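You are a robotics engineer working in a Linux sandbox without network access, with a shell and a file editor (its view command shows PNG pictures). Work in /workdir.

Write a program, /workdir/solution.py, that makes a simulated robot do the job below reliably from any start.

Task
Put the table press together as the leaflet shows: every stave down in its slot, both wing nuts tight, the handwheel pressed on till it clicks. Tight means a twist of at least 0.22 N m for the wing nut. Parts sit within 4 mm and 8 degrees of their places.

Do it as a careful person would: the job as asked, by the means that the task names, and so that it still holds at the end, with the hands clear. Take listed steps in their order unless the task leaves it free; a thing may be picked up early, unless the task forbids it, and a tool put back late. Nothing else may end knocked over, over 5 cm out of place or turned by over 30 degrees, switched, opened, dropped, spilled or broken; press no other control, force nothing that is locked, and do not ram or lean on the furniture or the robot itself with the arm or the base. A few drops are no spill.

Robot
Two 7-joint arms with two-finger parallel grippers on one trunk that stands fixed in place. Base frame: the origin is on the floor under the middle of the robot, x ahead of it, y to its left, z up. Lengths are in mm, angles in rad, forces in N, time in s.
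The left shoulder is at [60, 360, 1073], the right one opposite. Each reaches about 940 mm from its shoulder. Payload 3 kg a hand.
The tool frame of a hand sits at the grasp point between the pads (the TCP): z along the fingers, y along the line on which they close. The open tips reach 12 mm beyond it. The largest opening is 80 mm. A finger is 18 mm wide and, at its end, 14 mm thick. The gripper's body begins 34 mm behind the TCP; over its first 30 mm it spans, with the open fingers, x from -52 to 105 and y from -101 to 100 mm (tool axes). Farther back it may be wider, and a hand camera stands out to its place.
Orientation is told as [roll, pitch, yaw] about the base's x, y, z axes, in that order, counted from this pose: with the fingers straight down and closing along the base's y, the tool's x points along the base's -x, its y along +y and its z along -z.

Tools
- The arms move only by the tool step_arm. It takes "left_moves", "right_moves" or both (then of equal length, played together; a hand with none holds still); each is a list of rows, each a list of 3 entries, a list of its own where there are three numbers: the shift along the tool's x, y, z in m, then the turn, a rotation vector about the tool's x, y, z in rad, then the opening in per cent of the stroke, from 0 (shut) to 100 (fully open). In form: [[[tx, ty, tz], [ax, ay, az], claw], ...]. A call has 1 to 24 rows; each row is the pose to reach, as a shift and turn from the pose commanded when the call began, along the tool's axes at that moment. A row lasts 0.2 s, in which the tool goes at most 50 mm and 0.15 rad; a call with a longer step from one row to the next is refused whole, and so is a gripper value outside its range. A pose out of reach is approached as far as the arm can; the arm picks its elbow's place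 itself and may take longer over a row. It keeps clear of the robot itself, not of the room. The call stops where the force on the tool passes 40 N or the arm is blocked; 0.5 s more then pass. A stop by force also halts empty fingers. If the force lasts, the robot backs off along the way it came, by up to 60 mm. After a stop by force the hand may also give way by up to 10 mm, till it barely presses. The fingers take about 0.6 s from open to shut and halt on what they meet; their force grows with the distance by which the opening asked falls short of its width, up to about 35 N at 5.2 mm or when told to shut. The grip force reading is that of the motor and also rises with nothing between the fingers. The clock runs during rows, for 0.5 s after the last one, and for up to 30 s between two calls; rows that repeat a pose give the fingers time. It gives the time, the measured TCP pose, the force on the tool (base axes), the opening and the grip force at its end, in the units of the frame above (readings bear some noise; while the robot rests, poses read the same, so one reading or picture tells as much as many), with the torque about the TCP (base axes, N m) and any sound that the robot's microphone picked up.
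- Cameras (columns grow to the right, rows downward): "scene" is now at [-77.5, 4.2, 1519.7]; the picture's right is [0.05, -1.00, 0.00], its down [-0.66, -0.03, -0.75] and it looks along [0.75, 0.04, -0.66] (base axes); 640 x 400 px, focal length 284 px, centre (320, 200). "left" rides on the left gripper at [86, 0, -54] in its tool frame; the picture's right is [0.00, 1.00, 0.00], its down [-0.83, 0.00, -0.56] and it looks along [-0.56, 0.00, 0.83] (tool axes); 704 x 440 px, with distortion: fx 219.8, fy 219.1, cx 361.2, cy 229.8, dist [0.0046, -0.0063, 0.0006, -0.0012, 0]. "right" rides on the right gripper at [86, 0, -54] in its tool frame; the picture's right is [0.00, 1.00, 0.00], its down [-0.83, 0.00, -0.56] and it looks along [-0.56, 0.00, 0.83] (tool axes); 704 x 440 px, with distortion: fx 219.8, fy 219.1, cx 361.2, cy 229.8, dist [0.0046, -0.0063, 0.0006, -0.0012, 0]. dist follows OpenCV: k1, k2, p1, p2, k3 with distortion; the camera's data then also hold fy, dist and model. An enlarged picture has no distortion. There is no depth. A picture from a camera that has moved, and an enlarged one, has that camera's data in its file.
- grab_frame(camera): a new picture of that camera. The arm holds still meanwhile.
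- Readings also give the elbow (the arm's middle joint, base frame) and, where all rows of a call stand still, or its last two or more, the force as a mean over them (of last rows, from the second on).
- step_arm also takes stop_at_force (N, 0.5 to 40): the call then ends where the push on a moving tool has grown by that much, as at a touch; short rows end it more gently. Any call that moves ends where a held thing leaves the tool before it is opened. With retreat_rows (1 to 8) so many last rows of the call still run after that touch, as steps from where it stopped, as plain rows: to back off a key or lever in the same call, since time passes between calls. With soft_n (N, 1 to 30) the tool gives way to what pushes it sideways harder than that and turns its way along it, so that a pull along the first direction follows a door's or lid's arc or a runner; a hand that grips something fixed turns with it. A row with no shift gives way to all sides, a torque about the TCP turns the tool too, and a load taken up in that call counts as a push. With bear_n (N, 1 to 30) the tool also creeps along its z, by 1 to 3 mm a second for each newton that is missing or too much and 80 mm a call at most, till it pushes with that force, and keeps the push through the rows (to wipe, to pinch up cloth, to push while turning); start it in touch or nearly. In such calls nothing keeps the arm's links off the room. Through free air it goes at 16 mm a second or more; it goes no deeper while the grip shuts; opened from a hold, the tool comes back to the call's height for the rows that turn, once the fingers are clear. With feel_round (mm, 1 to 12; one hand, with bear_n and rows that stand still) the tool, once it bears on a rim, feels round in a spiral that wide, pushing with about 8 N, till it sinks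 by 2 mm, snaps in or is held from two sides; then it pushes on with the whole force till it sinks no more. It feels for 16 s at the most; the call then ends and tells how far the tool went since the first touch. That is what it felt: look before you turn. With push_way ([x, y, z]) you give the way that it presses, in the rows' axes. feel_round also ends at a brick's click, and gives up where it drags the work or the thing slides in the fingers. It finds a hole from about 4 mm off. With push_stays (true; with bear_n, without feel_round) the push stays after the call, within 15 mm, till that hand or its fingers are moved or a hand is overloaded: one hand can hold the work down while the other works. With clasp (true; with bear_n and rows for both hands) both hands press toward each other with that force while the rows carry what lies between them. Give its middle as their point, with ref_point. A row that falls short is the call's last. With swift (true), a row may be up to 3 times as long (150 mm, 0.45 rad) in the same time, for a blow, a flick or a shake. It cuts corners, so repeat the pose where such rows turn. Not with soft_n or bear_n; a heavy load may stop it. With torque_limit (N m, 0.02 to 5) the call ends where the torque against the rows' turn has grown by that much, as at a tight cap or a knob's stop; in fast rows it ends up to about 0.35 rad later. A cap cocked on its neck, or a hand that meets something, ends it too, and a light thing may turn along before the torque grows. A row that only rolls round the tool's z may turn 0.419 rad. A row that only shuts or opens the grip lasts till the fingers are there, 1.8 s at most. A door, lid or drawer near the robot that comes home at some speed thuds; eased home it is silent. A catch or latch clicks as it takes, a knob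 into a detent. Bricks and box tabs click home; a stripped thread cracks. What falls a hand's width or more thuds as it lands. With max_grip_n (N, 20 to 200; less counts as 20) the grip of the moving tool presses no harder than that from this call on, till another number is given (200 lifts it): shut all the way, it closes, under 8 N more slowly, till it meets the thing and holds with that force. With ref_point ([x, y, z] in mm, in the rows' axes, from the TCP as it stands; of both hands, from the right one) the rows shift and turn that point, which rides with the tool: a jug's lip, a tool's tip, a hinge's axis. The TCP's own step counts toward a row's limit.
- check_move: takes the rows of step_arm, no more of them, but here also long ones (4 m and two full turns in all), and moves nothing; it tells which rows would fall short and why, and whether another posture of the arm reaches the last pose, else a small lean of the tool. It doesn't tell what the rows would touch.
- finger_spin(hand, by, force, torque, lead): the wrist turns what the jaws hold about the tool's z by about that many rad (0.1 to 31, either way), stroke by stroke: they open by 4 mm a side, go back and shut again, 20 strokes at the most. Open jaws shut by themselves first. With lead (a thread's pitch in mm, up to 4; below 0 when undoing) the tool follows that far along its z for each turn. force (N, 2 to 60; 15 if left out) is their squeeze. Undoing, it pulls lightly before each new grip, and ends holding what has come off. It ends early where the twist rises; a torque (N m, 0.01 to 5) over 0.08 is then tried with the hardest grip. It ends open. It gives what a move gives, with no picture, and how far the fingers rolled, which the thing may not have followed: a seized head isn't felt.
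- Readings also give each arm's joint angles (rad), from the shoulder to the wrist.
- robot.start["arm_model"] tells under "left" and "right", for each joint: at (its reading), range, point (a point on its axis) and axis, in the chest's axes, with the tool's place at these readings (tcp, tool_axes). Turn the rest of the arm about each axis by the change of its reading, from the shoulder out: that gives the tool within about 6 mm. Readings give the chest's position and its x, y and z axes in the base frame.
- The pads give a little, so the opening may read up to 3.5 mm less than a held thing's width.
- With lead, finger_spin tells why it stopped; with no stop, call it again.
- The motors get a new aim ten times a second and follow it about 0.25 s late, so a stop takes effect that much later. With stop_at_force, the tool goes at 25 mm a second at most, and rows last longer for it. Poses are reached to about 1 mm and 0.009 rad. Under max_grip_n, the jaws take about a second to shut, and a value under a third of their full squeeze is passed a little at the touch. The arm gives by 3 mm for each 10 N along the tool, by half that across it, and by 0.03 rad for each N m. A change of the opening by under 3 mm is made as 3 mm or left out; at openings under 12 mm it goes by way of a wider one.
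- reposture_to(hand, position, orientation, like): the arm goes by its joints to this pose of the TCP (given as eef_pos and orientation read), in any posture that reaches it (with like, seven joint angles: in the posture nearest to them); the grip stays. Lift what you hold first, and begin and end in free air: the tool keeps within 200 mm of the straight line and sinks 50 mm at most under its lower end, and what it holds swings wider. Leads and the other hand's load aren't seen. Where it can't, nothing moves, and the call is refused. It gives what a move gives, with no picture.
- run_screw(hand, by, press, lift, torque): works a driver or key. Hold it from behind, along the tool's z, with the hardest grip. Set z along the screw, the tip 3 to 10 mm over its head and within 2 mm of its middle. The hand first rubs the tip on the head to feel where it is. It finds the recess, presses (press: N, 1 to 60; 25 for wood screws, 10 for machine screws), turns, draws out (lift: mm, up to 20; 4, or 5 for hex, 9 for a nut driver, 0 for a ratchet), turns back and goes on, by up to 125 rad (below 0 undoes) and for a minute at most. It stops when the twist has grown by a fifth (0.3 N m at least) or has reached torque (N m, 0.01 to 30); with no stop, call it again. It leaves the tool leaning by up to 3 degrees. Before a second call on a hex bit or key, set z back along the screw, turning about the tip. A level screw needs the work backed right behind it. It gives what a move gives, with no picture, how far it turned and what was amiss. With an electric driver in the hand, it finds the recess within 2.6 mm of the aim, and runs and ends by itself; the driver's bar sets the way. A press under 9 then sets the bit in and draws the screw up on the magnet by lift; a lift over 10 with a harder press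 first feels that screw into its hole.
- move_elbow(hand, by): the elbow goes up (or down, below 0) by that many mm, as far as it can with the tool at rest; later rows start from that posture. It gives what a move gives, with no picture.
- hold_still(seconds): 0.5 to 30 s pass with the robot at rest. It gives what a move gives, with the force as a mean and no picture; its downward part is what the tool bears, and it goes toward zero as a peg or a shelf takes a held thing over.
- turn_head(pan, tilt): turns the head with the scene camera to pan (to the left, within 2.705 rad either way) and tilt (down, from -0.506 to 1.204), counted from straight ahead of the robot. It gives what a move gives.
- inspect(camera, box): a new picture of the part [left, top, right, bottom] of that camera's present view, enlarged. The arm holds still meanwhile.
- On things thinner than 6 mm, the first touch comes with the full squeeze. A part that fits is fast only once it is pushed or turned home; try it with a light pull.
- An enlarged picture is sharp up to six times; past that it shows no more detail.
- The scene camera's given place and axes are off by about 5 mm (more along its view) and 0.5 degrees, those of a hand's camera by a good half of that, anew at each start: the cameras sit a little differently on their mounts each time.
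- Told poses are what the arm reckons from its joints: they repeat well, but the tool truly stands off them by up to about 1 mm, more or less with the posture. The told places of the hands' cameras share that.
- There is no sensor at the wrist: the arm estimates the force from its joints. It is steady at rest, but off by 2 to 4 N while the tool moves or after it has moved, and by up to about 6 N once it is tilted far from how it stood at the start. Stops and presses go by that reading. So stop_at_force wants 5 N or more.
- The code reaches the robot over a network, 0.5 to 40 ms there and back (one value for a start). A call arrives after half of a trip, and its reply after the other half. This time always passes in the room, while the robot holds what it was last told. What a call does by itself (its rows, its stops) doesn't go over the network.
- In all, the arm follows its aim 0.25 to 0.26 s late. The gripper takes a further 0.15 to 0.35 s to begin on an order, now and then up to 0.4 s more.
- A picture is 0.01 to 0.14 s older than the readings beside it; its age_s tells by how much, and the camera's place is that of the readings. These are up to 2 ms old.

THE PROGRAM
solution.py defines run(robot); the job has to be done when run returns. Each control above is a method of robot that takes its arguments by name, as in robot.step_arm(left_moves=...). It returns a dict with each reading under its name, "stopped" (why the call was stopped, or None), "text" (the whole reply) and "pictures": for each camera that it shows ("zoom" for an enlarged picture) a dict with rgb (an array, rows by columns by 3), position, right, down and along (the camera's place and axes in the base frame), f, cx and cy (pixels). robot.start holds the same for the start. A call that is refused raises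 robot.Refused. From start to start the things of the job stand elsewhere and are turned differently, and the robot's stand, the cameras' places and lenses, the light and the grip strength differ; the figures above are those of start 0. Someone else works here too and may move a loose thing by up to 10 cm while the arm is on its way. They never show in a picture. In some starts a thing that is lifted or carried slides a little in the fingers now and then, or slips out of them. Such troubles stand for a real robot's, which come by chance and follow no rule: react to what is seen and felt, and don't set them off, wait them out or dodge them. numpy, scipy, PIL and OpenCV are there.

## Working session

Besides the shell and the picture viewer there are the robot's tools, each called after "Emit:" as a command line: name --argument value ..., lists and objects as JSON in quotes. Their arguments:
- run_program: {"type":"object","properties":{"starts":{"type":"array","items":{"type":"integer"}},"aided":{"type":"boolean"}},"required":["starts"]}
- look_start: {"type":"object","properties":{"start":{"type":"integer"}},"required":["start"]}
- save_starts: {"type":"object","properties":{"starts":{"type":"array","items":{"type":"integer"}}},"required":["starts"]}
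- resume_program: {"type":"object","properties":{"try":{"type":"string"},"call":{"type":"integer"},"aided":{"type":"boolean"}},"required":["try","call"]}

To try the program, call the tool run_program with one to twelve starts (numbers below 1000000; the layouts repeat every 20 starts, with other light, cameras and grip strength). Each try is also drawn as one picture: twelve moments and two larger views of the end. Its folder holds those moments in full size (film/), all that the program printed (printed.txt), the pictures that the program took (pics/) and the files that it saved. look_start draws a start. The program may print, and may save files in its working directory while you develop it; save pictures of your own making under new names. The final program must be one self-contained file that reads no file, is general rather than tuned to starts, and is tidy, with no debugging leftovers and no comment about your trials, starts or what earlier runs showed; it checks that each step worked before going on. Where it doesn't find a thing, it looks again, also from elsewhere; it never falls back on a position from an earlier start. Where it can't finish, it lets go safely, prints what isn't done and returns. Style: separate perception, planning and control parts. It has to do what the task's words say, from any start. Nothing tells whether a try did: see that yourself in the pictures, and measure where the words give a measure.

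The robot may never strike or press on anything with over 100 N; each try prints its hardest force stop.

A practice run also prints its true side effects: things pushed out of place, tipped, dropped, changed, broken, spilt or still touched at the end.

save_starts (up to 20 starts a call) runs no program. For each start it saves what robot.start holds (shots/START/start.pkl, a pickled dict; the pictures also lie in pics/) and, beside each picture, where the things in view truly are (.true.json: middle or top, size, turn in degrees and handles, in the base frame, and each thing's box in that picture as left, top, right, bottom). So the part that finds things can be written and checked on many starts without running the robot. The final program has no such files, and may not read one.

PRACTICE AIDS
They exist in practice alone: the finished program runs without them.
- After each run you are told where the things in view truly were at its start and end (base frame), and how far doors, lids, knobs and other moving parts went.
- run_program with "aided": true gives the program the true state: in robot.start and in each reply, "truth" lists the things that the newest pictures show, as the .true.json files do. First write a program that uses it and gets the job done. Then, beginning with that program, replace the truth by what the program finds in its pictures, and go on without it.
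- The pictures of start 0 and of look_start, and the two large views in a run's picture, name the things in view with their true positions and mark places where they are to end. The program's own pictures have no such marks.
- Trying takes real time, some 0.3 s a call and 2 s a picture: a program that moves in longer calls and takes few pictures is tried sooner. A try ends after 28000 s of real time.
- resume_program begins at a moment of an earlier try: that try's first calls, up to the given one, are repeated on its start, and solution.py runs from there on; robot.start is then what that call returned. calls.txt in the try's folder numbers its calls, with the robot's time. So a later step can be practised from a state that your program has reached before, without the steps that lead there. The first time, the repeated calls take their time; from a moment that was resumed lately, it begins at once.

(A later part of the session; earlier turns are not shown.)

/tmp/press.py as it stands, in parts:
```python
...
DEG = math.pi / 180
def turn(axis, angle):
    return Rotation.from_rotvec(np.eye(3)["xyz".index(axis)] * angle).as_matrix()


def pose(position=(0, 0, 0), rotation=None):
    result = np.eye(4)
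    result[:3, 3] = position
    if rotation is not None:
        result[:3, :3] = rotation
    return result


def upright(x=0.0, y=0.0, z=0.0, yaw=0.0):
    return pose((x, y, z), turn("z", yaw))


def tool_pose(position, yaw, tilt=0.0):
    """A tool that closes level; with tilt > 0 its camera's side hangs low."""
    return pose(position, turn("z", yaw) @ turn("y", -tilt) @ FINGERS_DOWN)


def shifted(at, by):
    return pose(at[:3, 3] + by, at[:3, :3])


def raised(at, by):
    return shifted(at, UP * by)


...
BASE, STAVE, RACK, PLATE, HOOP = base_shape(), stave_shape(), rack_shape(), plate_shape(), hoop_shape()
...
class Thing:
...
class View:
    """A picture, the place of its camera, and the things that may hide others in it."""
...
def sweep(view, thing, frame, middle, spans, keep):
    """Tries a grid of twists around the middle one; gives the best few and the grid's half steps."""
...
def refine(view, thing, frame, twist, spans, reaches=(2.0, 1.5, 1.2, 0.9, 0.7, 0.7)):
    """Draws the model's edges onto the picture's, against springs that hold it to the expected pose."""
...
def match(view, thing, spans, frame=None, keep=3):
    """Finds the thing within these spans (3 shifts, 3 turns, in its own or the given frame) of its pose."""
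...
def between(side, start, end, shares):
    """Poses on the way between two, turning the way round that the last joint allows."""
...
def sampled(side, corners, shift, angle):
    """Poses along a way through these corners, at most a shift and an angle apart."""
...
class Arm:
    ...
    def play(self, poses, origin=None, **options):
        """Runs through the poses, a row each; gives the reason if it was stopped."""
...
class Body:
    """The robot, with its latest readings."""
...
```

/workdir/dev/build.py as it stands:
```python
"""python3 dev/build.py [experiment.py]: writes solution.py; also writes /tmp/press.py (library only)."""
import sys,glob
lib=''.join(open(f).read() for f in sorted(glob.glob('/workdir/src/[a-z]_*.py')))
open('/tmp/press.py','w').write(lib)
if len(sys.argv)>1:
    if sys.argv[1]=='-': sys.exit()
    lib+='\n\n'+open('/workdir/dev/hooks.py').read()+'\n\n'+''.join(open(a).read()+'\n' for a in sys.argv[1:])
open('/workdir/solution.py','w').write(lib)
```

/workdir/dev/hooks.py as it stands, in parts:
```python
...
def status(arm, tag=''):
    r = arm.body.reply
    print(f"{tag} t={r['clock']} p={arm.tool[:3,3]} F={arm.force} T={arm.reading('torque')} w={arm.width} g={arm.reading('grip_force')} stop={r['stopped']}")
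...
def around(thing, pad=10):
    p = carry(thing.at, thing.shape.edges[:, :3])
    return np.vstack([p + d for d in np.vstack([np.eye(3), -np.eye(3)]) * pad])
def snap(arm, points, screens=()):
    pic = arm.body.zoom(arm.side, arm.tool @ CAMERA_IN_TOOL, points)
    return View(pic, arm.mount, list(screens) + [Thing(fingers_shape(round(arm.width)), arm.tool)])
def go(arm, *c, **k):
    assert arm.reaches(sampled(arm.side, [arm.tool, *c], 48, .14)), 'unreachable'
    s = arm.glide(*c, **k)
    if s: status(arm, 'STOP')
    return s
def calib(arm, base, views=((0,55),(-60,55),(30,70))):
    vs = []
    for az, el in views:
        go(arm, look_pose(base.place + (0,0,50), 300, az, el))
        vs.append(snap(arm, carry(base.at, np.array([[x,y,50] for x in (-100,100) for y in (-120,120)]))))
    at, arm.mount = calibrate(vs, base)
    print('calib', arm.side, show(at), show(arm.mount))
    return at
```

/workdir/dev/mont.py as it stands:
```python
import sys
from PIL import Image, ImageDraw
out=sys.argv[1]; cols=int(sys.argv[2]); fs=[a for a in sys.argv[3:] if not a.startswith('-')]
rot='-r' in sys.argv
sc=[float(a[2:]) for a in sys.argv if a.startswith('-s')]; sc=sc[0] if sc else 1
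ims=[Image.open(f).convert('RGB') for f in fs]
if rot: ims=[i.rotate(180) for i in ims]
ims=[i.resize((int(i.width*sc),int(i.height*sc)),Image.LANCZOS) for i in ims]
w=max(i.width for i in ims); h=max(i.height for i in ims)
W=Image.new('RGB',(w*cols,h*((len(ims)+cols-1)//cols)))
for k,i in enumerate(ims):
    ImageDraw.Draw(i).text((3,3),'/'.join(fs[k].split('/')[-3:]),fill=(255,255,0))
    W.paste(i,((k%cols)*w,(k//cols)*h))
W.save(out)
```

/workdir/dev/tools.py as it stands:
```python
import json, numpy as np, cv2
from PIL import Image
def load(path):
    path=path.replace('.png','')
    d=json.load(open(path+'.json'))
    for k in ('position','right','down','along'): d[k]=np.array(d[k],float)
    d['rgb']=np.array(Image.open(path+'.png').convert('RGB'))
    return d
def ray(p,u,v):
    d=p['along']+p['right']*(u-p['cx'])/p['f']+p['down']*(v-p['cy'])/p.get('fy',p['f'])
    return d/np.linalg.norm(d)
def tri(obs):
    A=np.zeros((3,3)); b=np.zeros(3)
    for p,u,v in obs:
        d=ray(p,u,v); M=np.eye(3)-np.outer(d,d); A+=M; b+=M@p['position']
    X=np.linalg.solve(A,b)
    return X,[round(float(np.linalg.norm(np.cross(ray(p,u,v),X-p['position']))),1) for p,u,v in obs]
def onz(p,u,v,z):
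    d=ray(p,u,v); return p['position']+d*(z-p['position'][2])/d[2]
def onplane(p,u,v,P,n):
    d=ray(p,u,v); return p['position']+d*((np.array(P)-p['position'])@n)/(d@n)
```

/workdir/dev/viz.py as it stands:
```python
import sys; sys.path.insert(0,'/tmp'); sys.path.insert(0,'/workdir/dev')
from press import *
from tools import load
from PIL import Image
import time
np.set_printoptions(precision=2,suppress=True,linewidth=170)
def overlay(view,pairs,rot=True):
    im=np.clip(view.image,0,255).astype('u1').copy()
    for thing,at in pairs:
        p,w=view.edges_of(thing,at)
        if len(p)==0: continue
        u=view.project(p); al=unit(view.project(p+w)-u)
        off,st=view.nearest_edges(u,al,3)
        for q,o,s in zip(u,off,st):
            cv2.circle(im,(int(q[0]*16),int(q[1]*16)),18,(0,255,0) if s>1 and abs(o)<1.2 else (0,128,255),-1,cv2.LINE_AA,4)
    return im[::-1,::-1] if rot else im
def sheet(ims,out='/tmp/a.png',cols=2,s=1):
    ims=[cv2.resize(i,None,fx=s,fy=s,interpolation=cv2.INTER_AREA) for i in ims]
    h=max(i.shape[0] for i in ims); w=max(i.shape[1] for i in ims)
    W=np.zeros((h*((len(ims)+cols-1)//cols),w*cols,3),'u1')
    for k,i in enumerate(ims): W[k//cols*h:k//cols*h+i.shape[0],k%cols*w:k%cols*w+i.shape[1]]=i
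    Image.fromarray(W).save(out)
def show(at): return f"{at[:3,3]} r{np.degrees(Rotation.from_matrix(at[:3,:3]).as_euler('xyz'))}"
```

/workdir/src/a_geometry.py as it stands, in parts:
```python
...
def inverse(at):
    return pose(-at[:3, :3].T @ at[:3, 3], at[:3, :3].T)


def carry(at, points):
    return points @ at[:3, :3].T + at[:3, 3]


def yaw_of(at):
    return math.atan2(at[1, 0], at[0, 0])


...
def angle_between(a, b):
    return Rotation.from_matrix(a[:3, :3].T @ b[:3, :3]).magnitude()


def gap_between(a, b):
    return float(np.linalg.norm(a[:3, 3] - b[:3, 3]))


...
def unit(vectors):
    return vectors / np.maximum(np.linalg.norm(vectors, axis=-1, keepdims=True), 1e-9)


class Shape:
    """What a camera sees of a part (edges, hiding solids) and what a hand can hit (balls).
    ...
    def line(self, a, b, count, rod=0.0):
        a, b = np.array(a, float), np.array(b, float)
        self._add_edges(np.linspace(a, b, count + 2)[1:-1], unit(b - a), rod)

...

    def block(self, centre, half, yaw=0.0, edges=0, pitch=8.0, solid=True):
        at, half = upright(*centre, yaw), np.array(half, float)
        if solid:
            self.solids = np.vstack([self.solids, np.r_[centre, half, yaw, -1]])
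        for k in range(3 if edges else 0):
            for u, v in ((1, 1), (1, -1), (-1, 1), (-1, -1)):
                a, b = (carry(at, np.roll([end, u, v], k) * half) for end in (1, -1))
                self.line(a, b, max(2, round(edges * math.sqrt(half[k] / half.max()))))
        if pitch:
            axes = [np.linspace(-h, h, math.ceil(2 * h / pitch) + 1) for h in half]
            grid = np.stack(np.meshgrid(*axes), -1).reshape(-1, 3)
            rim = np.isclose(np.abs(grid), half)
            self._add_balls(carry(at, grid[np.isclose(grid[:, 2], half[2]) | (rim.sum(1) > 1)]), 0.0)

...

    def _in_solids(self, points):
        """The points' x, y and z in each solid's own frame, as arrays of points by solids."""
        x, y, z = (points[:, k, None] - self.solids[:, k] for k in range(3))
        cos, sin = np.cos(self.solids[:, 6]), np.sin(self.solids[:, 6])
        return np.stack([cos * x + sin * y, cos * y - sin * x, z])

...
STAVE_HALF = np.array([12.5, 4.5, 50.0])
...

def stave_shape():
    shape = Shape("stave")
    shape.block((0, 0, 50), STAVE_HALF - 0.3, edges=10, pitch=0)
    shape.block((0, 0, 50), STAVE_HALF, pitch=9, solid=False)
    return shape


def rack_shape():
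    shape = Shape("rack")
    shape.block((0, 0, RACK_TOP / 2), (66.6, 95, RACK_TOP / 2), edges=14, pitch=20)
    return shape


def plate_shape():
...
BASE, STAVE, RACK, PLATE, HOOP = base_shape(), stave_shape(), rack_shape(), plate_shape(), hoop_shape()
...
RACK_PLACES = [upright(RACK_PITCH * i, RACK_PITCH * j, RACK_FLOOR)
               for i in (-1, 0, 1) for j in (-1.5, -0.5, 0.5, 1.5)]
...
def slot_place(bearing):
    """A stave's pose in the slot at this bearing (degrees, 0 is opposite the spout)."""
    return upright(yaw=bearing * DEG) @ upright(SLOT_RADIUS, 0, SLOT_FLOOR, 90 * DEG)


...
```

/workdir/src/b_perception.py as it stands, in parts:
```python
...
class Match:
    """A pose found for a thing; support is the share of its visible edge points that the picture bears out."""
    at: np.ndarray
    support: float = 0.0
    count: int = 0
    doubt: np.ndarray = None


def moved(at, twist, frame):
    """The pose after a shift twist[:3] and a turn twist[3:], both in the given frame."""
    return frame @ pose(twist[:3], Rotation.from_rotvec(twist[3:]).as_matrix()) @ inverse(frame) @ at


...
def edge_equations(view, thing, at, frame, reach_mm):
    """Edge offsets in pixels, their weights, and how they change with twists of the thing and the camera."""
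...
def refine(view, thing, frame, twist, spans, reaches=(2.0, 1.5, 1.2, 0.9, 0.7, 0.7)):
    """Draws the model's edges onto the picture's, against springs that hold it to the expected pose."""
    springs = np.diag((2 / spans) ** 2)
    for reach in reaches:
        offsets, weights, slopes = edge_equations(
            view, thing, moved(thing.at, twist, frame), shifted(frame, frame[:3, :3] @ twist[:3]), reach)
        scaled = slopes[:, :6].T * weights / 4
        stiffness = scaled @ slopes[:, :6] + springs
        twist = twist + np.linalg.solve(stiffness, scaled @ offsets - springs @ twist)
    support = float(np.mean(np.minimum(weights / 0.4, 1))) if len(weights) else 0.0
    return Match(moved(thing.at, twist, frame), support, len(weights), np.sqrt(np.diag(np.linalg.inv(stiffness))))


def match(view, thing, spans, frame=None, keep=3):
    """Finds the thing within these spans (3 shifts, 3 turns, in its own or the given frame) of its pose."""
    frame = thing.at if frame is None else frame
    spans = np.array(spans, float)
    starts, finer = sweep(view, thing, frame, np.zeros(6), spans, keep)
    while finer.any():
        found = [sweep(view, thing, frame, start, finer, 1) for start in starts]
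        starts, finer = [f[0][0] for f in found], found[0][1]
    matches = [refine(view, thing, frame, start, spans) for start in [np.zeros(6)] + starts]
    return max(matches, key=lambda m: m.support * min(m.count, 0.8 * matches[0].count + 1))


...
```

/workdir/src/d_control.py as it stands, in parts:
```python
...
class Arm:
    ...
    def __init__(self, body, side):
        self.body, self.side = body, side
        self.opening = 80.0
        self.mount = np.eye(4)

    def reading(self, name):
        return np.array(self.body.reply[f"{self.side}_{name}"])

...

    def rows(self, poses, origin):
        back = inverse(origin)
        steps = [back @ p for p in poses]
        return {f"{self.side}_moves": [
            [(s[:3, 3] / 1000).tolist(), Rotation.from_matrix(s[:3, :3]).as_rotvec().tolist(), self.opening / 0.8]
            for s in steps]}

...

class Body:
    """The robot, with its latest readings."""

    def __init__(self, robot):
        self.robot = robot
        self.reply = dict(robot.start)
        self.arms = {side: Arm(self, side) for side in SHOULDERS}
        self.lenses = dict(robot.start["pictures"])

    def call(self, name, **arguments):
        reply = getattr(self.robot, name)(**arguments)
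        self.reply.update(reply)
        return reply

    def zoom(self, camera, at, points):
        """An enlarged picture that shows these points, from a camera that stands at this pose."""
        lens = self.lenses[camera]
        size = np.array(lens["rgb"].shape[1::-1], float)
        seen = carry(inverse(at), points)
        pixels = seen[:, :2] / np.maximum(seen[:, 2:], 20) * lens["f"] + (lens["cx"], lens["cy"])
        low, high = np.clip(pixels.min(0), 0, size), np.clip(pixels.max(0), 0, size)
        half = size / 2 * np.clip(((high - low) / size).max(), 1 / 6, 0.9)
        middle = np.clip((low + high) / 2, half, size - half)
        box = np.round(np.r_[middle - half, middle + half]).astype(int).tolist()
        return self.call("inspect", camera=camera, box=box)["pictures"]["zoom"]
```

Emit:
run_program --starts '[0]'

```text
start 0: the program crashed; ended at 7 s after 9 calls; force stops 0; side effects: none; picture: runs/007_start0/film.png
truly, at the start (base frame, mm): strainer plate middle [911.0, 445.0, 754.0], turned 148.0 degrees; hoop middle [866.0, 246.0, 755.0], turned 92.0 degrees; press head middle [886.0, -135.0, 797.0], turned -103.0 degrees; stave middle [628.0, 414.0, 798.0], turned -85.0 degrees; stave middle [632.0, 368.0, 798.0], turned -85.0 degrees; stave middle [637.0, 322.0, 798.0], turned -85.0 degrees; stave middle [641.0, 276.0, 798.0], turned -85.0 degrees; stave middle [674.0, 418.0, 798.0], turned -85.0 degrees; stave middle [678.0, 372.0, 798.0], turned -85.0 degrees; stave middle [682.0, 326.0, 798.0], turned -85.0 degrees; stave middle [687.0, 281.0, 798.0], turned -85.0 degrees; stave middle [719.0, 422.0, 798.0], turned -85.0 degrees; stave middle [724.0, 377.0, 798.0], turned -85.0 degrees; stave middle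 [728.0, 331.0, 798.0], turned -85.0 degrees; stave middle [733.0, 285.0, 798.0], turned -85.0 degrees; washer middle [644.0, -273.0, 762.0], turned -77.0 degrees
truly, at the end (base frame, mm): strainer plate middle [911.0, 445.0, 754.0], turned 148.0 degrees; hoop middle [866.0, 246.0, 755.0], turned 92.0 degrees; press head middle [886.0, -135.0, 797.0], turned -103.0 degrees; stave middle [628.0, 414.0, 798.0], turned -85.0 degrees; stave middle [632.0, 368.0, 798.0], turned -85.0 degrees; stave middle [637.0, 322.0, 798.0], turned -85.0 degrees; stave middle [641.0, 276.0, 798.0], turned -85.0 degrees; stave middle [674.0, 418.0, 798.0], turned -85.0 degrees; stave middle [678.0, 372.0, 798.0], turned -85.0 degrees; stave middle [682.0, 326.0, 798.0], turned -85.0 degrees; stave middle [687.0, 281.0, 798.0], turned -85.0 degrees; stave middle [719.0, 422.0, 798.0], turned -85.0 degrees; stave middle [724.0, 377.0, 798.0], turned -85.0 degrees; stave middle [728.0, 331.0, 798.0], turned -85.0 degrees; stave middle [733.0, 285.0, 798.0], turned -85.0 degrees; washer middle [644.0, -273.0, 762.0], turned -77.0 degrees
Traceback (most recent call last):
  File "solution.py", line 761, in run
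    base.at = calib(L, base)
              ~~~~~^^^^^^^^^
  File "solution.py", line 750, in calib
    go(arm, look_pose(base.place + (0,0,50), 300, az, el))
    ~~^^^^^^^^^^^^^^^^^^^^^^^^^^^^^^^^^^^^^^^^^^^^^^^^^^^^
  File "solution.py", line 743, in go
    assert arm.reaches(sampled(arm.side, [arm.tool, *c], 48, .14)), 'unreachable'
           ~~~~~~~~~~~^^^^^^^^^^^^^^^^^^^^^^^^^^^^^^^^^^^^^^^^^^^^
AssertionError: unreachable
```

```bash
cd /workdir; sed -i 's/views=((0,55),(-60,55),(30,70))/views=((0,55),(-70,60),(20,42))/' dev/hooks.py; python3 dev/build.py dev/x1.py
```

```text
(no output)
```

Emit:
run_program --starts '[0]'

```text
start 0: the program ran to its end; ended at 40 s after 51 calls; force stops 0; side effects: none; picture: runs/008_start0/film.png
truly, at the start (base frame, mm): strainer plate middle [911.0, 445.0, 754.0], turned 148.0 degrees; hoop middle [866.0, 246.0, 755.0], turned 92.0 degrees; press head middle [886.0, -135.0, 797.0], turned -103.0 degrees; stave middle [628.0, 414.0, 798.0], turned -85.0 degrees; stave middle [632.0, 368.0, 798.0], turned -85.0 degrees; stave middle [637.0, 322.0, 798.0], turned -85.0 degrees; stave middle [641.0, 276.0, 798.0], turned -85.0 degrees; stave middle [674.0, 418.0, 798.0], turned -85.0 degrees; stave middle [678.0, 372.0, 798.0], turned -85.0 degrees; stave middle [682.0, 326.0, 798.0], turned -85.0 degrees; stave middle [687.0, 281.0, 798.0], turned -85.0 degrees; stave middle [719.0, 422.0, 798.0], turned -85.0 degrees; stave middle [724.0, 377.0, 798.0], turned -85.0 degrees; stave middle [728.0, 331.0, 798.0], turned -85.0 degrees; stave middle [733.0, 285.0, 798.0], turned -85.0 degrees; washer middle [644.0, -273.0, 762.0], turned -77.0 degrees
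truly, at the end (base frame, mm): strainer plate middle [911.0, 445.0, 754.0], turned 148.0 degrees; hoop middle [866.0, 246.0, 755.0], turned 92.0 degrees; press head middle [886.0, -135.0, 797.0], turned -103.0 degrees; stave middle [626.0, 408.0, 798.0], turned -84.0 degrees; stave middle [631.0, 362.0, 798.0], turned -84.0 degrees; stave middle [636.0, 316.0, 798.0], turned -84.0 degrees; stave middle [741.0, 84.0, 843.0], turned -30.0 degrees; stave middle [672.0, 413.0, 798.0], turned -84.0 degrees; stave middle [677.0, 367.0, 798.0], turned -84.0 degrees; stave middle [682.0, 321.0, 798.0], turned -84.0 degrees; stave middle [687.0, 275.0, 798.0], turned -83.0 degrees; stave middle [718.0, 418.0, 798.0], turned -84.0 degrees; stave middle [723.0, 372.0, 798.0], turned -83.0 degrees; stave middle [728.0, 326.0, 798.0], turned -83.0 degrees; stave middle [733.0, 281.0, 798.0], turned -83.0 degrees; washer middle [644.0, -273.0, 762.0], turned -77.0 degrees
972.4] F=[-0.7 -0.3  2. ] T=[0.12 0.12 0.08] w=8.2 g=34.9 stop=None
held [ 6.47 -4.29 93.23] r[178.73  -2.5  179.94] 0.2883836732587729 36 [1.06 0.25 0.71 0.01 0.01 0.01]
d[-0.71 -0.46  0.35] mrad[-0.16 -1.2  -5.52] [ 0.43  0.72 -0.04  1.38 -0.03  1.06  1.45] 2.225626145910752
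held [ 6.38 -4.14 93.29] r[ 178.79   -2.47 -179.97] 0.3032169655892311 24 [1.31 0.26 1.46 0.01 0.02 0.01]
base [790.09  50.98 741.57] r[ 0.04 -0.06 -0.06] 0.9270125016335552 357 [0.21 0.13 0.23 0.   0.   0.  ]
d[0.03 0.19 0.81] mrad[1.83 1.69 1.42] [ 0.43  0.77 -0.04  1.39 -0.02  1.    1.46] 2.232126325594292
held [ 9.44 -4.33 93.51] r[ 178.68   -3.75 -179.99] 0.3243364692734038 24 [1.26 0.28 1.46 0.01 0.02 0.01]
base [790.15  50.88 741.58] r[ 0.05 -0.04 -0.07] 0.9257354220359539 349 [0.18 0.11 0.18 0.   0.   0.  ]
above t=36.0 p=[735.9  85.6 889.8] F=[-0.6  0.3  3. ] T=[-0.01  0.08 -0.03] w=8.2 g=35.2 stop=None
d[ 0.15 -0.43 -0.28] mrad[-1.63  2.37 -6.55]
in t=37.3 p=[736.2  85.8 887.9] F=[ 0.5 -1.3  4. ] T=[ 0.06  0.44 -0.04] w=8.2 g=34.8 stop=stopped in row 4 (left hand): the force on the tool changed by as much as was asked; the commanded pose now lies on the row's line, as far along as the tool got
d[ 0.45 -0.23 17.82] mrad[-1.64  2.36 -0.55]
clock: 37.3
left_eef_pos: [736.2, 85.8, 887.9]
left_orientation: [0.024, -0.064, 1.044]
left_wrist_force: [0.5, -1.3, 4.0]
left_torque: [0.06, 0.44, -0.04]
left_gripper_width: 8.2
left_grip_force: 34.8
left_joint angles: [0.436, 0.777, -0.051, 1.386, -0.038, 0.998, 1.466]
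left_elbow: [316.0, 245.1, 1241.0]
right_eef_pos: [400.9, -449.2, 1150.4]
right_orientation: [0.0, 0.0, 0.0]
right_wrist_force: [-0.6, -0.9, 1.1]
right_torque: [0.1, -0.06, 0.16]
right_gripper_width: 80.0
right_grip_force: 0.0
right_joint angles: [0.227, -0.717, -0.38, 2.475, -0.253, 1.354, -0.01]
right_elbow: [-79.1, -424.0, 1362.0]
left joints allow a turn about the tool's z of: [5.411, -0.873]
chest position: [0.0, 0.1, 1073.1]
chest axes: [[1.0, 0.0, 0.0], [0.0, 1.0, 0.0], [0.0, 0.0, 1.0]]
head pan, tilt: [0.049, 0.724]
stopped in row 4 (left hand): the force on the tool changed by as much as was asked; the commanded pose now lies on the row's line, as far along as the tool got
hold t=38.4 p=[736.2  85.7 887.9] F=[ 0.1 -1.4  3.9] T=[ 0.07  0.45 -0.04] w=8.2 g=34.6 stop=None
open t=39.5 p=[736.1  85.7 887.8] F=[ 0.1 -1.5  3. ] T=[0.07 0.45 0.01] w=20.4 g=0.0 stop=None
seated [ 0.05 -0.79  1.49] r[-1.72 -0.07  0.62] 0.32748569777047226 43 [1.36 0.43 1.65 0.01 0.02 0.02]
```

```bash
cd /workdir; cat runs/008_start0/printed.txt | head -30; ls runs/008_start0/pics/*zoom.png
```

```text
calib left [790.3   50.59 741.26] r[ 0.04 -0.04 -0.04] [-1.75  2.03  1.47] r[ 0.13 -0.3  -0.19]
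d[ 1.2 -0.6 -0.8] mrad[ -3.98  -0.4  -10.72] [ 0.07  0.24  0.04  2.06 -0.01  0.84  0.22] 0.998894956183034
corr d[-0.1  0.2  0.2] mrad[-1.99 -0.21  1.28]
corr d[ 0.1  0.1 -0.7] mrad[ 7.07 -0.26  1.28]
corr d[ 0.2 -0.8  0.4] mrad[-1.99 -0.21  1.28]
hold d[ 0.2 -0.7  0.3] mrad[-1.99 -0.21  1.28]
(0.5, 0, 0) d[-0.5  0.4  0.5] mrad[-1.99 -0.21  1.28]
(0.5, 0.5, 0) d[ 0.6 -0.1 -0.6] mrad[-1.99 -0.21  1.28]
(0.5, 0.5, -0.5) d[-0.6 -0.2 -0.1] mrad[-1.99 -0.21  1.28]
(0, 0, -30) d[0.3 0.4 0.4] mrad[ 7.17 -1.25  1.29]
stave [645.29 267.16 748.34] r[-0.68  0.21  5.22] 0.7068653223516544 55 [1.1  0.17 0.79 0.   0.01 0.01]
open24 t=24.9 p=[646.  267.9 872.6] F=[-0.8  0.5  1.7] T=[0.11 0.05 0.05] w=23.6 g=0.2 stop=None
d[ 0.07 -0.5  -0.83] mrad[ 6.69  1.93 -0.18]
grip t=27.7 p=[645.7 270.4 842. ] F=[-1.   2.6  3.2] T=[0.48 0.12 0.11] w=8.6 g=34.6 stop=None
grip [ 0.25 -3.66 93.65] r[ 179.04    0.08 -179.84]
lift t=28.9 p=[644.5 266.7 881.4] F=[-0.2 -1.6  2.1] T=[0.15 0.14 0.01] w=8.2 g=34.9 stop=None
lift t=29.9 p=[645.5 268.  972.4] F=[-0.7 -0.3  2. ] T=[0.12 0.12 0.08] w=8.2 g=34.9 stop=None
held [ 6.47 -4.29 93.23] r[178.73  -2.5  179.94] 0.2883836732587729 36 [1.06 0.25 0.71 0.01 0.01 0.01]
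d[-0.71 -0.46  0.35] mrad[-0.16 -1.2  -5.52] [ 0.43  0.72 -0.04  1.38 -0.03  1.06  1.45] 2.225626145910752
held [ 6.38 -4.14 93.29] r[ 178.79   -2.47 -179.97] 0.3032169655892311 24 [1.31 0.26 1.46 0.01 0.02 0.01]
base [790.09  50.98 741.57] r[ 0.04 -0.06 -0.06] 0.9270125016335552 357 [0.21 0.13 0.23 0.   0.   0.  ]
d[0.03 0.19 0.81] mrad[1.83 1.69 1.42] [ 0.43  0.77 -0.04  1.39 -0.02  1.    1.46] 2.232126325594292
held [ 9.44 -4.33 93.51] r[ 178.68   -3.75 -179.99] 0.3243364692734038 24 [1.26 0.28 1.46 0.01 0.02 0.01]
base [790.15  50.88 741.58] r[ 0.05 -0.04 -0.07] 0.9257354220359539 349 [0.18 0.11 0.18 0.   0.   0.  ]
above t=36.0 p=[735.9  85.6 889.8] F=[-0.6  0.3  3. ] T=[-0.01  0.08 -0.03] w=8.2 g=35.2 stop=None
d[ 0.15 -0.43 -0.28] mrad[-1.63  2.37 -6.55]
in t=37.3 p=[736.2  85.8 887.9] F=[ 0.5 -1.3  4. ] T=[ 0.06  0.44 -0.04] w=8.2 g=34.8 stop=stopped in row 4 (left hand): the force on the tool changed by as much as was asked; the commanded pose now lies on the row's line, as far along as the tool got
d[ 0.45 -0.23 17.82] mrad[-1.64  2.36 -0.55]
clock: 37.3
left_eef_pos: [736.2, 85.8, 887.9]
runs/008_start0/pics/006_zoom.png
runs/008_start0/pics/009_zoom.png
runs/008_start0/pics/013_zoom.png
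runs/008_start0/pics/028_zoom.png
runs/008_start0/pics/036_zoom.png
runs/008_start0/pics/041_zoom.png
runs/008_start0/pics/046_zoom.png
runs/008_start0/pics/050_zoom.png
runs/008_start0/pics/058_zoom.png
```

```bash
cd /workdir; P=runs/008_start0/pics; python3 dev/mont.py /tmp/a.png 3 -r -s0.75 $P/028_zoom.png $P/036_zoom.png $P/041_zoom.png $P/046_zoom.png $P/050_zoom.png $P/058_zoom.png
```

```text
(no output)
```

View /tmp/a.png

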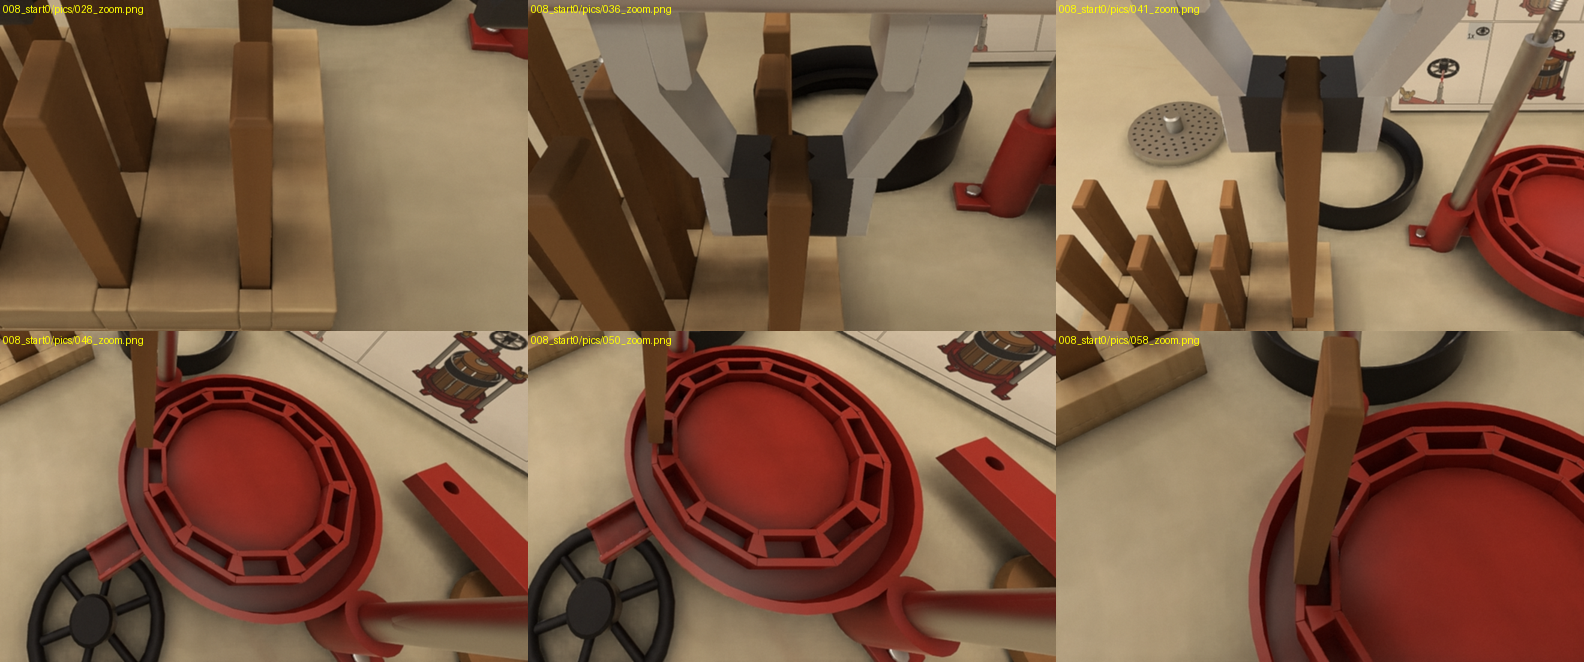

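```bash
cd /workdir; cat > /tmp/t3.py <<'EOF'
import sys; sys.path.insert(0,'/workdir/dev')
from viz import *
import pickle
mount,B,grip=pickle.load(open('/workdir/runs/008_start0/state.pkl','rb'))
P=lambda n: load(f'/workdir/runs/008_start0/pics/{n:03d}_zoom')
v=View(P(28),mount,[])
st=Thing(STAVE, upright(641, 276, 748, 5.7*DEG))
sp=np.array((6,6,2,.04,.04,.1))
starts,finer=sweep(v,st,st.at,np.zeros(6),sp,3); print(starts,finer)
ims=[overlay(v,[(st,st.at)])]
for s in [np.zeros(6)]+starts:
    m=refine(v,st,st.at,s,sp); print(show(m.at),m.support,m.count); ims.append(overlay(v,[(st,m.at)]))
m=match(v,st,sp); print(show(m.at),m.support,m.count); ims.append(overlay(v,[(st,m.at)]))
sheet(ims,cols=3,s=.75)
EOF
python3 /tmp/t3.py
```

```text
[array([-2.13,  0.  ,  0.  ,  0.  ,  0.03,  0.  ]), array([ 6.38,  0.  , -2.13,  0.  , -0.03,  0.  ]), array([ 6.38, -6.38,  0.  ,  0.03, -0.03,  0.  ])] [2.13 2.13 2.13 0.03 0.03 0.19]
[639.33 275.9  748.35] r[-0.21  0.56  4.8 ] 0.5918415498529275 54
[639.27 275.85 748.5 ] r[-0.21  1.26  4.96] 0.6285743009198758 55
[642.92 276.25 748.19] r[-0.16 -0.14  4.73] 0.5657420488954769 55
[645.42 268.49 748.34] r[0.61 0.04 4.85] 0.43289485390591637 54
[645.29 267.16 748.34] r[-0.68  0.21  5.22] 0.7068653223516544 55
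```

View /tmp/a.png

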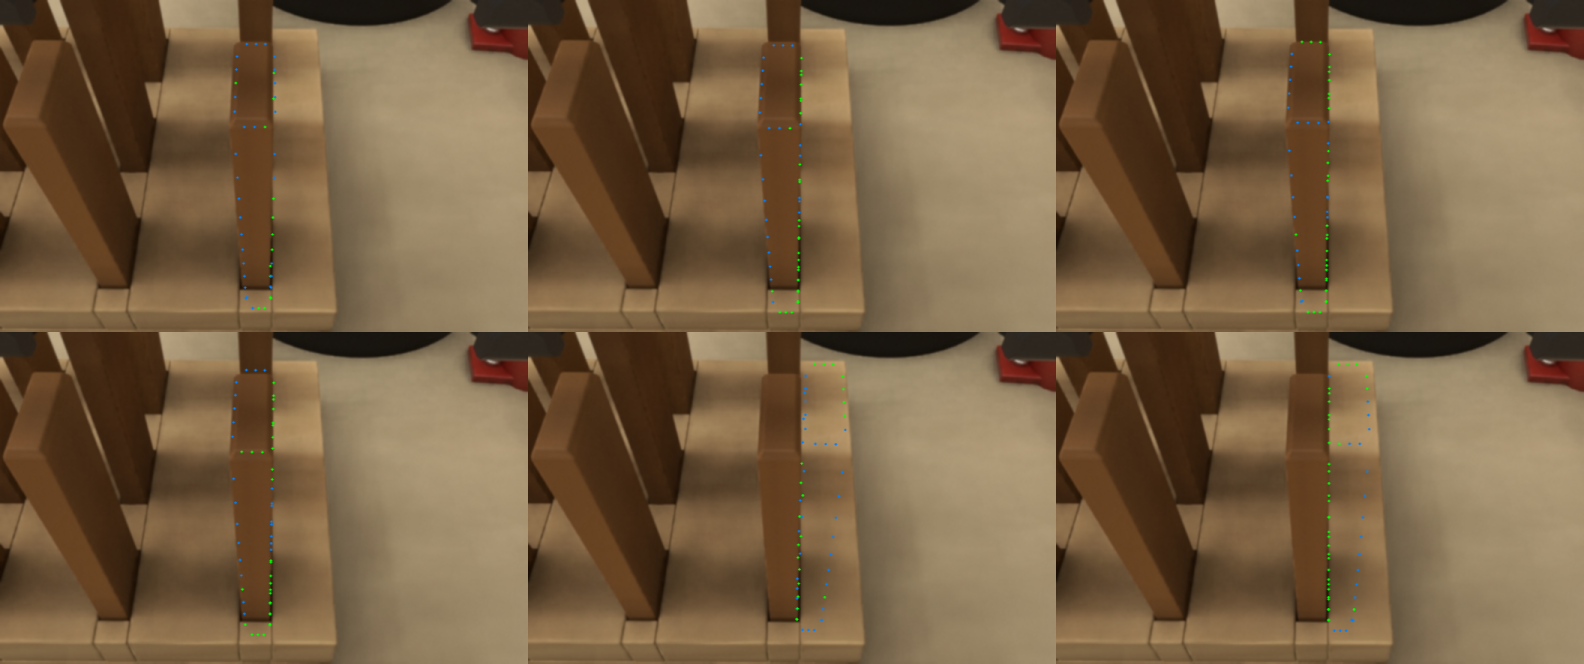

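```bash
cd /workdir; cat > dev/x2.py <<'EOF'
def run(robot):
    body = Body(robot); L, R = body.arms['left'], body.arms['right']
    cmd = [L.tool]
    def to(*ps, **k):
        L.play(list(ps), origin=cmd[0], **k); cmd[0] = ps[-1]
        e = L.tool; return f"{e[:3,3]-ps[-1][:3,3]} {Rotation.from_matrix(e[:3,:3]@ps[-1][:3,:3].T).as_rotvec()*1e3}"
    T = tool_pose((640, 290, 960), 0)
    print(to(*sampled('left', [cmd[0], T], 48, .14)))
    for k in range(1, 8): print('x', round(.3*k,1), to(shifted(T, (.3*k,0,0))))
    for k in range(1, 6): print('rx', 3*k, to(pose(T[:3,3], turn('x', .003*k) @ T[:3,:3])))
    rng = np.random.default_rng(0)
    for k in range(6):
        G = pose(T[:3,3] + rng.uniform(-2,2,3), Rotation.from_rotvec(rng.uniform(-.02,.02,3)).as_matrix() @ T[:3,:3])
        F = pose(G[:3,3] + 6, Rotation.from_rotvec([.03]*3).as_matrix() @ G[:3,:3])
        print('jump', to(F, F, G))
    T = tool_pose((720, 200, 1000), 1.0, .3)
    for k in range(6):
        G = pose(T[:3,3] + rng.uniform(-2,2,3), Rotation.from_rotvec(rng.uniform(-.02,.02,3)).as_matrix() @ T[:3,:3])
        print('down', to(*sampled('left', [cmd[0], raised(G, 30), G], 20, .14)), '|', to(G))
    for k in range(1, 8): print('slow', to(*[raised(G, -2*(k-1) - .25*i) for i in range(1, 9)]))
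EOF
python3 dev/build.py dev/x2.py
```

```text
(no output)
```

Emit:
run_program --starts '[0]'

```text
start 0: the program ran to its end; ended at 46 s after 38 calls; force stops 0; side effects: none; picture: runs/009_start0/film.png
truly, at the start (base frame, mm): strainer plate middle [911.0, 445.0, 754.0], turned 148.0 degrees; hoop middle [866.0, 246.0, 755.0], turned 92.0 degrees; press head middle [886.0, -135.0, 797.0], turned -103.0 degrees; stave middle [628.0, 414.0, 798.0], turned -85.0 degrees; stave middle [632.0, 368.0, 798.0], turned -85.0 degrees; stave middle [637.0, 322.0, 798.0], turned -85.0 degrees; stave middle [641.0, 276.0, 798.0], turned -85.0 degrees; stave middle [674.0, 418.0, 798.0], turned -85.0 degrees; stave middle [678.0, 372.0, 798.0], turned -85.0 degrees; stave middle [682.0, 326.0, 798.0], turned -85.0 degrees; stave middle [687.0, 281.0, 798.0], turned -85.0 degrees; stave middle [719.0, 422.0, 798.0], turned -85.0 degrees; stave middle [724.0, 377.0, 798.0], turned -85.0 degrees; stave middle [728.0, 331.0, 798.0], turned -85.0 degrees; stave middle [733.0, 285.0, 798.0], turned -85.0 degrees; washer middle [644.0, -273.0, 762.0], turned -77.0 degrees
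truly, at the end (base frame, mm): strainer plate middle [911.0, 445.0, 754.0], turned 148.0 degrees; hoop middle [866.0, 246.0, 755.0], turned 92.0 degrees; press head middle [886.0, -135.0, 797.0], turned -103.0 degrees; stave middle [628.0, 414.0, 798.0], turned -85.0 degrees; stave middle [632.0, 368.0, 798.0], turned -85.0 degrees; stave middle [637.0, 322.0, 798.0], turned -85.0 degrees; stave middle [641.0, 276.0, 798.0], turned -85.0 degrees; stave middle [674.0, 418.0, 798.0], turned -85.0 degrees; stave middle [678.0, 372.0, 798.0], turned -85.0 degrees; stave middle [682.0, 326.0, 798.0], turned -85.0 degrees; stave middle [687.0, 281.0, 798.0], turned -85.0 degrees; stave middle [719.0, 422.0, 798.0], turned -85.0 degrees; stave middle [724.0, 377.0, 798.0], turned -85.0 degrees; stave middle [728.0, 331.0, 798.0], turned -85.0 degrees; stave middle [733.0, 285.0, 798.0], turned -85.0 degrees; washer middle [644.0, -273.0, 762.0], turned -77.0 degrees
[-0.1 -0.5 -0.3] [0. 1. 0.]
x 0.3 [0.4 0.  0. ] [0. 0. 0.]
x 0.6 [ 0.1  0.  -0.1] [0. 0. 0.]
x 0.9 [-0.2  0.   0. ] [0. 0. 0.]
x 1.2 [-0.5  0.   0. ] [0. 0. 0.]
x 1.5 [ 0.3  0.2 -0.1] [0. 0. 0.]
x 1.8 [-0.1  0.2  0. ] [0. 0. 0.]
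x 2.1 [-0.4  0.2  0. ] [0. 0. 0.]
rx 3 [ 0.   0.1 -0.2] [-3.  0.  0.]
rx 6 [0.2 0.1 0. ] [3. 0. 0.]
rx 9 [ 0.2  0.  -0.1] [-0.  0.  0.]
rx 12 [0.2 0.  0. ] [-3.  0.  0.]
rx 15 [0.2 0.  0. ] [2. 0. 0.]
jump [ 0.55 -0.08 -0.16] [ 0.3  -3.68 -0.39]
jump [ 0.77 -0.42  0.13] [ 0.71 -0.82 -1.23]
jump [-0.03  0.57  0.48] [-3.03 -0.55  5.48]
jump [0.5  0.21 0.49] [ 5.02 -1.84  1.13]
jump [0.04 0.37 0.51] [-2.28  3.62 -1.07]
jump [0.25 0.24 0.66] [ 0.14 -1.05  3.59]
down [-0.04 -0.06  0.56] [-0.81  3.64 -1.3 ] | [0.16 0.04 0.06] [-0.81  3.64 -1.3 ]
down [0.42 0.55 0.53] [-4.17 -0.92  4.83] | [0.32 0.55 0.13] [-3.66 -0.12  3.14]
down [-0.04  0.27  0.35] [-0.71  2.58  3.23] | [-0.04  0.37 -0.05] [-0.71  2.58  3.23]
down [ 0.06  0.5  -0.4 ] [-0.03 -0.38  1.01] | [ 0.06  0.3  -0.4 ] [-1.7   0.73  1.01]
down [0.18 0.31 0.54] [-0.2  -4.02  1.41] | [-0.02  0.41  0.44] [-1.9  -2.96 -0.58]
down [-0.1   0.23 -0.36] [ 3.6  -1.99 -2.24] | [-0.1   0.23 -0.46] [ 3.6  -1.99 -2.24]
slow [-0.1   0.13 -0.56] [ 3.6  -1.99 -2.24]
slow [-0.1   0.13 -0.36] [ 3.6  -1.99 -2.24]
slow [-0.2   0.13 -0.46] [ 3.6  -1.99 -2.24]
slow [-0.4   0.03 -0.56] [ 3.6  -1.99 -2.24]
slow [-0.3   0.13 -0.56] [ 3.6  -1.99 -2.24]
slow [-0.3   0.03  0.64] [ 3.6  -1.99 -2.24]
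slow [-0.3   0.23  0.54] [ 3.6  -1.99 -2.24]
```

```bash
cd /workdir; python3 - <<'EOF'
s=open('/workdir/src/a_geometry.py').read()
old=s[s.index("def stave_shape"):s.index("def rack_shape")]
s=s.replace(old,'''def stave_shape():
    shape = Shape("stave")
    shape.block((0, 0, 50), STAVE_HALF, pitch=9)
    x, y, z = STAVE_HALF - 1.2
    for u in (-1, 1):
        for v in (-1, 1):
            shape.line((u * x, v * y, 50 - z), (u * x, v * y, 50 + z), 10, rod=1.2)
            shape.line((-x, u * y, 50 + v * z), (x, u * y, 50 + v * z), 5, rod=1.2)
            shape.line((u * x, -y, 50 + v * z), (u * x, y, 50 + v * z), 4, rod=1.2)
    return shape


''')
s=s.replace("pitch=8.0, solid=True):","pitch=8.0):").replace("        if solid:\n            self.solids = np.vstack([self.solids, np.r_[centre","        self.solids = np.vstack([self.solids, np.r_[centre")
s=s.replace('''    def _in_solids(self, points):''','''    def joined(self, parts):
        """A shape of this one with other upright ones, given as (shape, pose)."""
        whole = Shape(self.name)
        for shape, at in [(self, np.eye(4)), *parts]:
            edges, solids = shape.edges.copy(), shape.solids.copy()
            edges[:, :3], edges[:, 3:6] = carry(at, edges[:, :3]), edges[:, 3:6] @ at[:3, :3].T
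            solids[:, :3], solids[:, 6] = carry(at, solids[:, :3]), solids[:, 6] + yaw_of(at)
            whole.edges, whole.solids = np.vstack([whole.edges, edges]), np.vstack([whole.solids, solids])
        return whole

    def _in_solids(self, points):''')
open('/workdir/src/a_geometry.py','w').write(s)

s=open('/workdir/src/b_perception.py').read()
s=s.replace('''    support = float(np.mean(np.minimum(weights / 0.4, 1))) if len(weights) else 0.0
    return Match(moved(thing.at, twist, frame), support, len(weights), np.sqrt(np.diag(np.linalg.inv(stiffness))))
''','''    at = moved(thing.at, twist, frame)
    weights = edge_equations(view, thing, at, frame, 1.6)[1]
    support = float(np.mean(np.minimum(weights / 0.5, 1))) if len(weights) else 0.0
    strain = float(((twist / spans) ** 2).sum())
    return Match(at, support, len(weights), strain, np.sqrt(np.diag(np.linalg.inv(stiffness))))
''')
s=s.replace("    count: int = 0\n","    count: int = 0\n    strain: float = 0.0\n")
s=s.replace("key=lambda m: m.support * min(m.count, 0.8 * matches[0].count + 1))","key=lambda m: (m.support - 0.04 * m.strain) * min(m.count, 0.8 * matches[0].count + 1))")
open('/workdir/src/b_perception.py','w').write(s)

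s=open('/workdir/src/d_control.py').read()
old=s[s.index("    def rows(self"):s.index("class Body:")]
s=s.replace(old,'''    def rows(self, poses):
        back = inverse(self.aim)
        steps = [back @ p for p in poses]
        return {f"{self.side}_moves": [
            [(s[:3, 3] / 1000).tolist(), Rotation.from_matrix(s[:3, :3]).as_rotvec().tolist(), self.opening / 0.8]
            for s in steps]}

    def play(self, poses, **options):
        """Runs through the poses, a row each; gives the reason if it was stopped."""
        for k in range(0, len(poses), 24):
            rows = poses[k:k + 24]
            reply = self.body.call("step_arm", **self.rows(rows), **options)
            if reply["stopped"] or options.keys() & {"bear_n", "soft_n"}:
                self.aim = self.tool
                return reply["stopped"]
            self.aim = rows[-1]
        return None

    def reaches(self, poses):
        poses = poses[::-math.ceil(len(poses) / 24)][::-1]
        reply = self.body.robot.check_move(**self.rows(poses))
        return f"{self.side} hand would fall short" not in reply

    def glide(self, *corners, pace=1.0, **options):
        return self.play(sampled(self.side, [self.aim, *corners], 48 * pace, 0.14 * pace), **options)

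    def take_bearings(self):
        """In free air, draws the reckoned aim toward where the tool is read to be."""
        tool = self.tool
        far = gap_between(tool, self.aim) > 1.6 or angle_between(tool, self.aim) > 0.013
        self.aim = between(self.side, self.aim, tool, [1.0 if far else 0.2])[0]

    def bring(self, point, target):
        """Shifts the tool so that a point of its frame comes as near to the target as the motors allow."""
        self.play([shifted(self.tool, target - carry(self.tool, point))] * 2)

    def set_opening(self, opening, **options):
        self.opening = float(np.clip(opening, 0, 80))
        self.play([self.aim], **options)


''')
s=s.replace("        self.mount = np.eye(4)\n","        self.mount = np.eye(4)\n        self.aim = self.tool\n")
open('/workdir/src/d_control.py','w').write(s)

s=open('/workdir/dev/hooks.py').read()
s=s.replace("[arm.tool, *c]","[arm.aim, *c]").replace("    if s: status(arm, 'STOP')\n","    if s: status(arm, 'STOP')\n    else: arm.take_bearings()\n")
s+='''
def centred(grip):
    """A stave's pose between flat pads."""
    y = np.array([0, math.copysign(1, grip[1, 1]), 0]); z = unit(grip[:3, 2] * (1, 0, 1))
    return pose(grip[:3, 3] * (1, 0, 1), np.c_[np.cross(y, z), y, z])
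def ring_points(base, r=75, z=50): return carry(base.at, np.array([[x,y,z] for x in (-r,r) for y in (-r,r)]))
def pick_stave(L, rack, staves, k, tilt=0, flip=0, height=94):
    grp = Thing(RACK.joined([(STAVE, RACK_PLACES[i]) for i in staves]), rack.at)
    go(L, rack.at @ RACK_PLACES[k] @ tool_pose((0,0,height+45), flip, tilt))
    v = snap(L, around(grp)); m = match(v, grp, (8,8,2,.01,.01,.06)); print('rack', show(m.at), m.support, m.count, m.doubt)
    rack.at = m.at; at = rack.at @ RACK_PLACES[k]
    G = at @ tool_pose((0,0,height), flip, tilt)
    L.opening = 22; L.play([raised(G, 25)]*3); L.glide(G, pace=.3)
    L.set_opening(0); status(L, 'grip')
    grip = centred(inverse(L.tool) @ at); staves.remove(k)
    go(L, raised(G, 30), pace=.4); go(L, raised(G, 125))
    held = Thing(STAVE, L.tool @ grip)
    v = snap(L, around(held)); m = match(v, held, (3,.6,3,.02,.05,.03), L.tool)
    print('grip', show(grip), '->', show(inverse(L.tool) @ m.at), m.support, m.count, m.doubt)
    return grip, inverse(L.tool) @ m.at
'''
open('/workdir/dev/hooks.py','w').write(s)
EOF
cat > dev/x1.py <<'EOF'
def run(robot):
    body = Body(robot); L, R = body.arms['left'], body.arms['right']
    go(R, tool_pose((400,-450,1150), 0))
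    base = Thing(BASE, upright(788, 52, 740))
    base.at = calib(L, base)
    rack = Thing(RACK, upright(680, 349, 740, 5.5*DEG)); staves = list(range(12))
    g0, grip = pick_stave(L, rack, staves, 0)
    goal = base.at @ slot_place(150) @ upright(yaw=math.pi)
    go(L, raised(goal, 100) @ inverse(grip), raised(goal, 26) @ inverse(grip))
    held = Thing(STAVE, L.tool @ grip)
    v = snap(L, np.vstack([around(held, 5), ring_points(base)]), [held, base])
    m = match(v, held, (2,.6,2,.02,.03,.03), L.tool); print('held', show(inverse(L.tool) @ m.at), m.support, m.count, m.doubt)
    m = match(v, base, (2,2,2,.01,.01,.01)); print('base', show(m.at), m.support, m.count, m.doubt); base.at = m.at
    goal = base.at @ slot_place(150) @ upright(yaw=math.pi)
    pickle.dump((L.mount, base.at, grip, rack.at), open('state.pkl', 'wb'))
    foot = grip[:3, 3]
    for dx, dy in ((0,0),(0,1),(0,-1),(0,2),(0,-2),(1,0),(-1,0),(2,0),(-2,0),(3,0),(-3,0)):
        L.bring(foot, carry(goal, np.array([dx, dy, 21.])))
        a = carry(inverse(goal) @ L.tool, foot); top = L.aim; f0 = L.force
        L.glide(raised(top, -7), pace=.04)
        print((dx, dy), a, '->', carry(inverse(goal) @ L.tool, foot), L.force - f0, L.reading('torque'))
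        L.glide(top, pace=.2)
    L.bring(foot, carry(goal, np.array([0, 0, 21.])))
    L.glide(raised(L.aim, -32), pace=.04, stop_at_force=8); status(L, 'in'); print(carry(inverse(goal) @ L.tool, foot))
    L.set_opening(20); go(L, raised(L.aim, 50))
    held.at = goal
    v = snap(L, around(held, 20), [base]); m = match(v, held, (2,2,8,.03,.03,.03)); print('seated', show(inverse(goal) @ m.at), m.support, m.count, m.doubt)
EOF
python3 dev/build.py dev/x1.py
```

```text
(no output)
```

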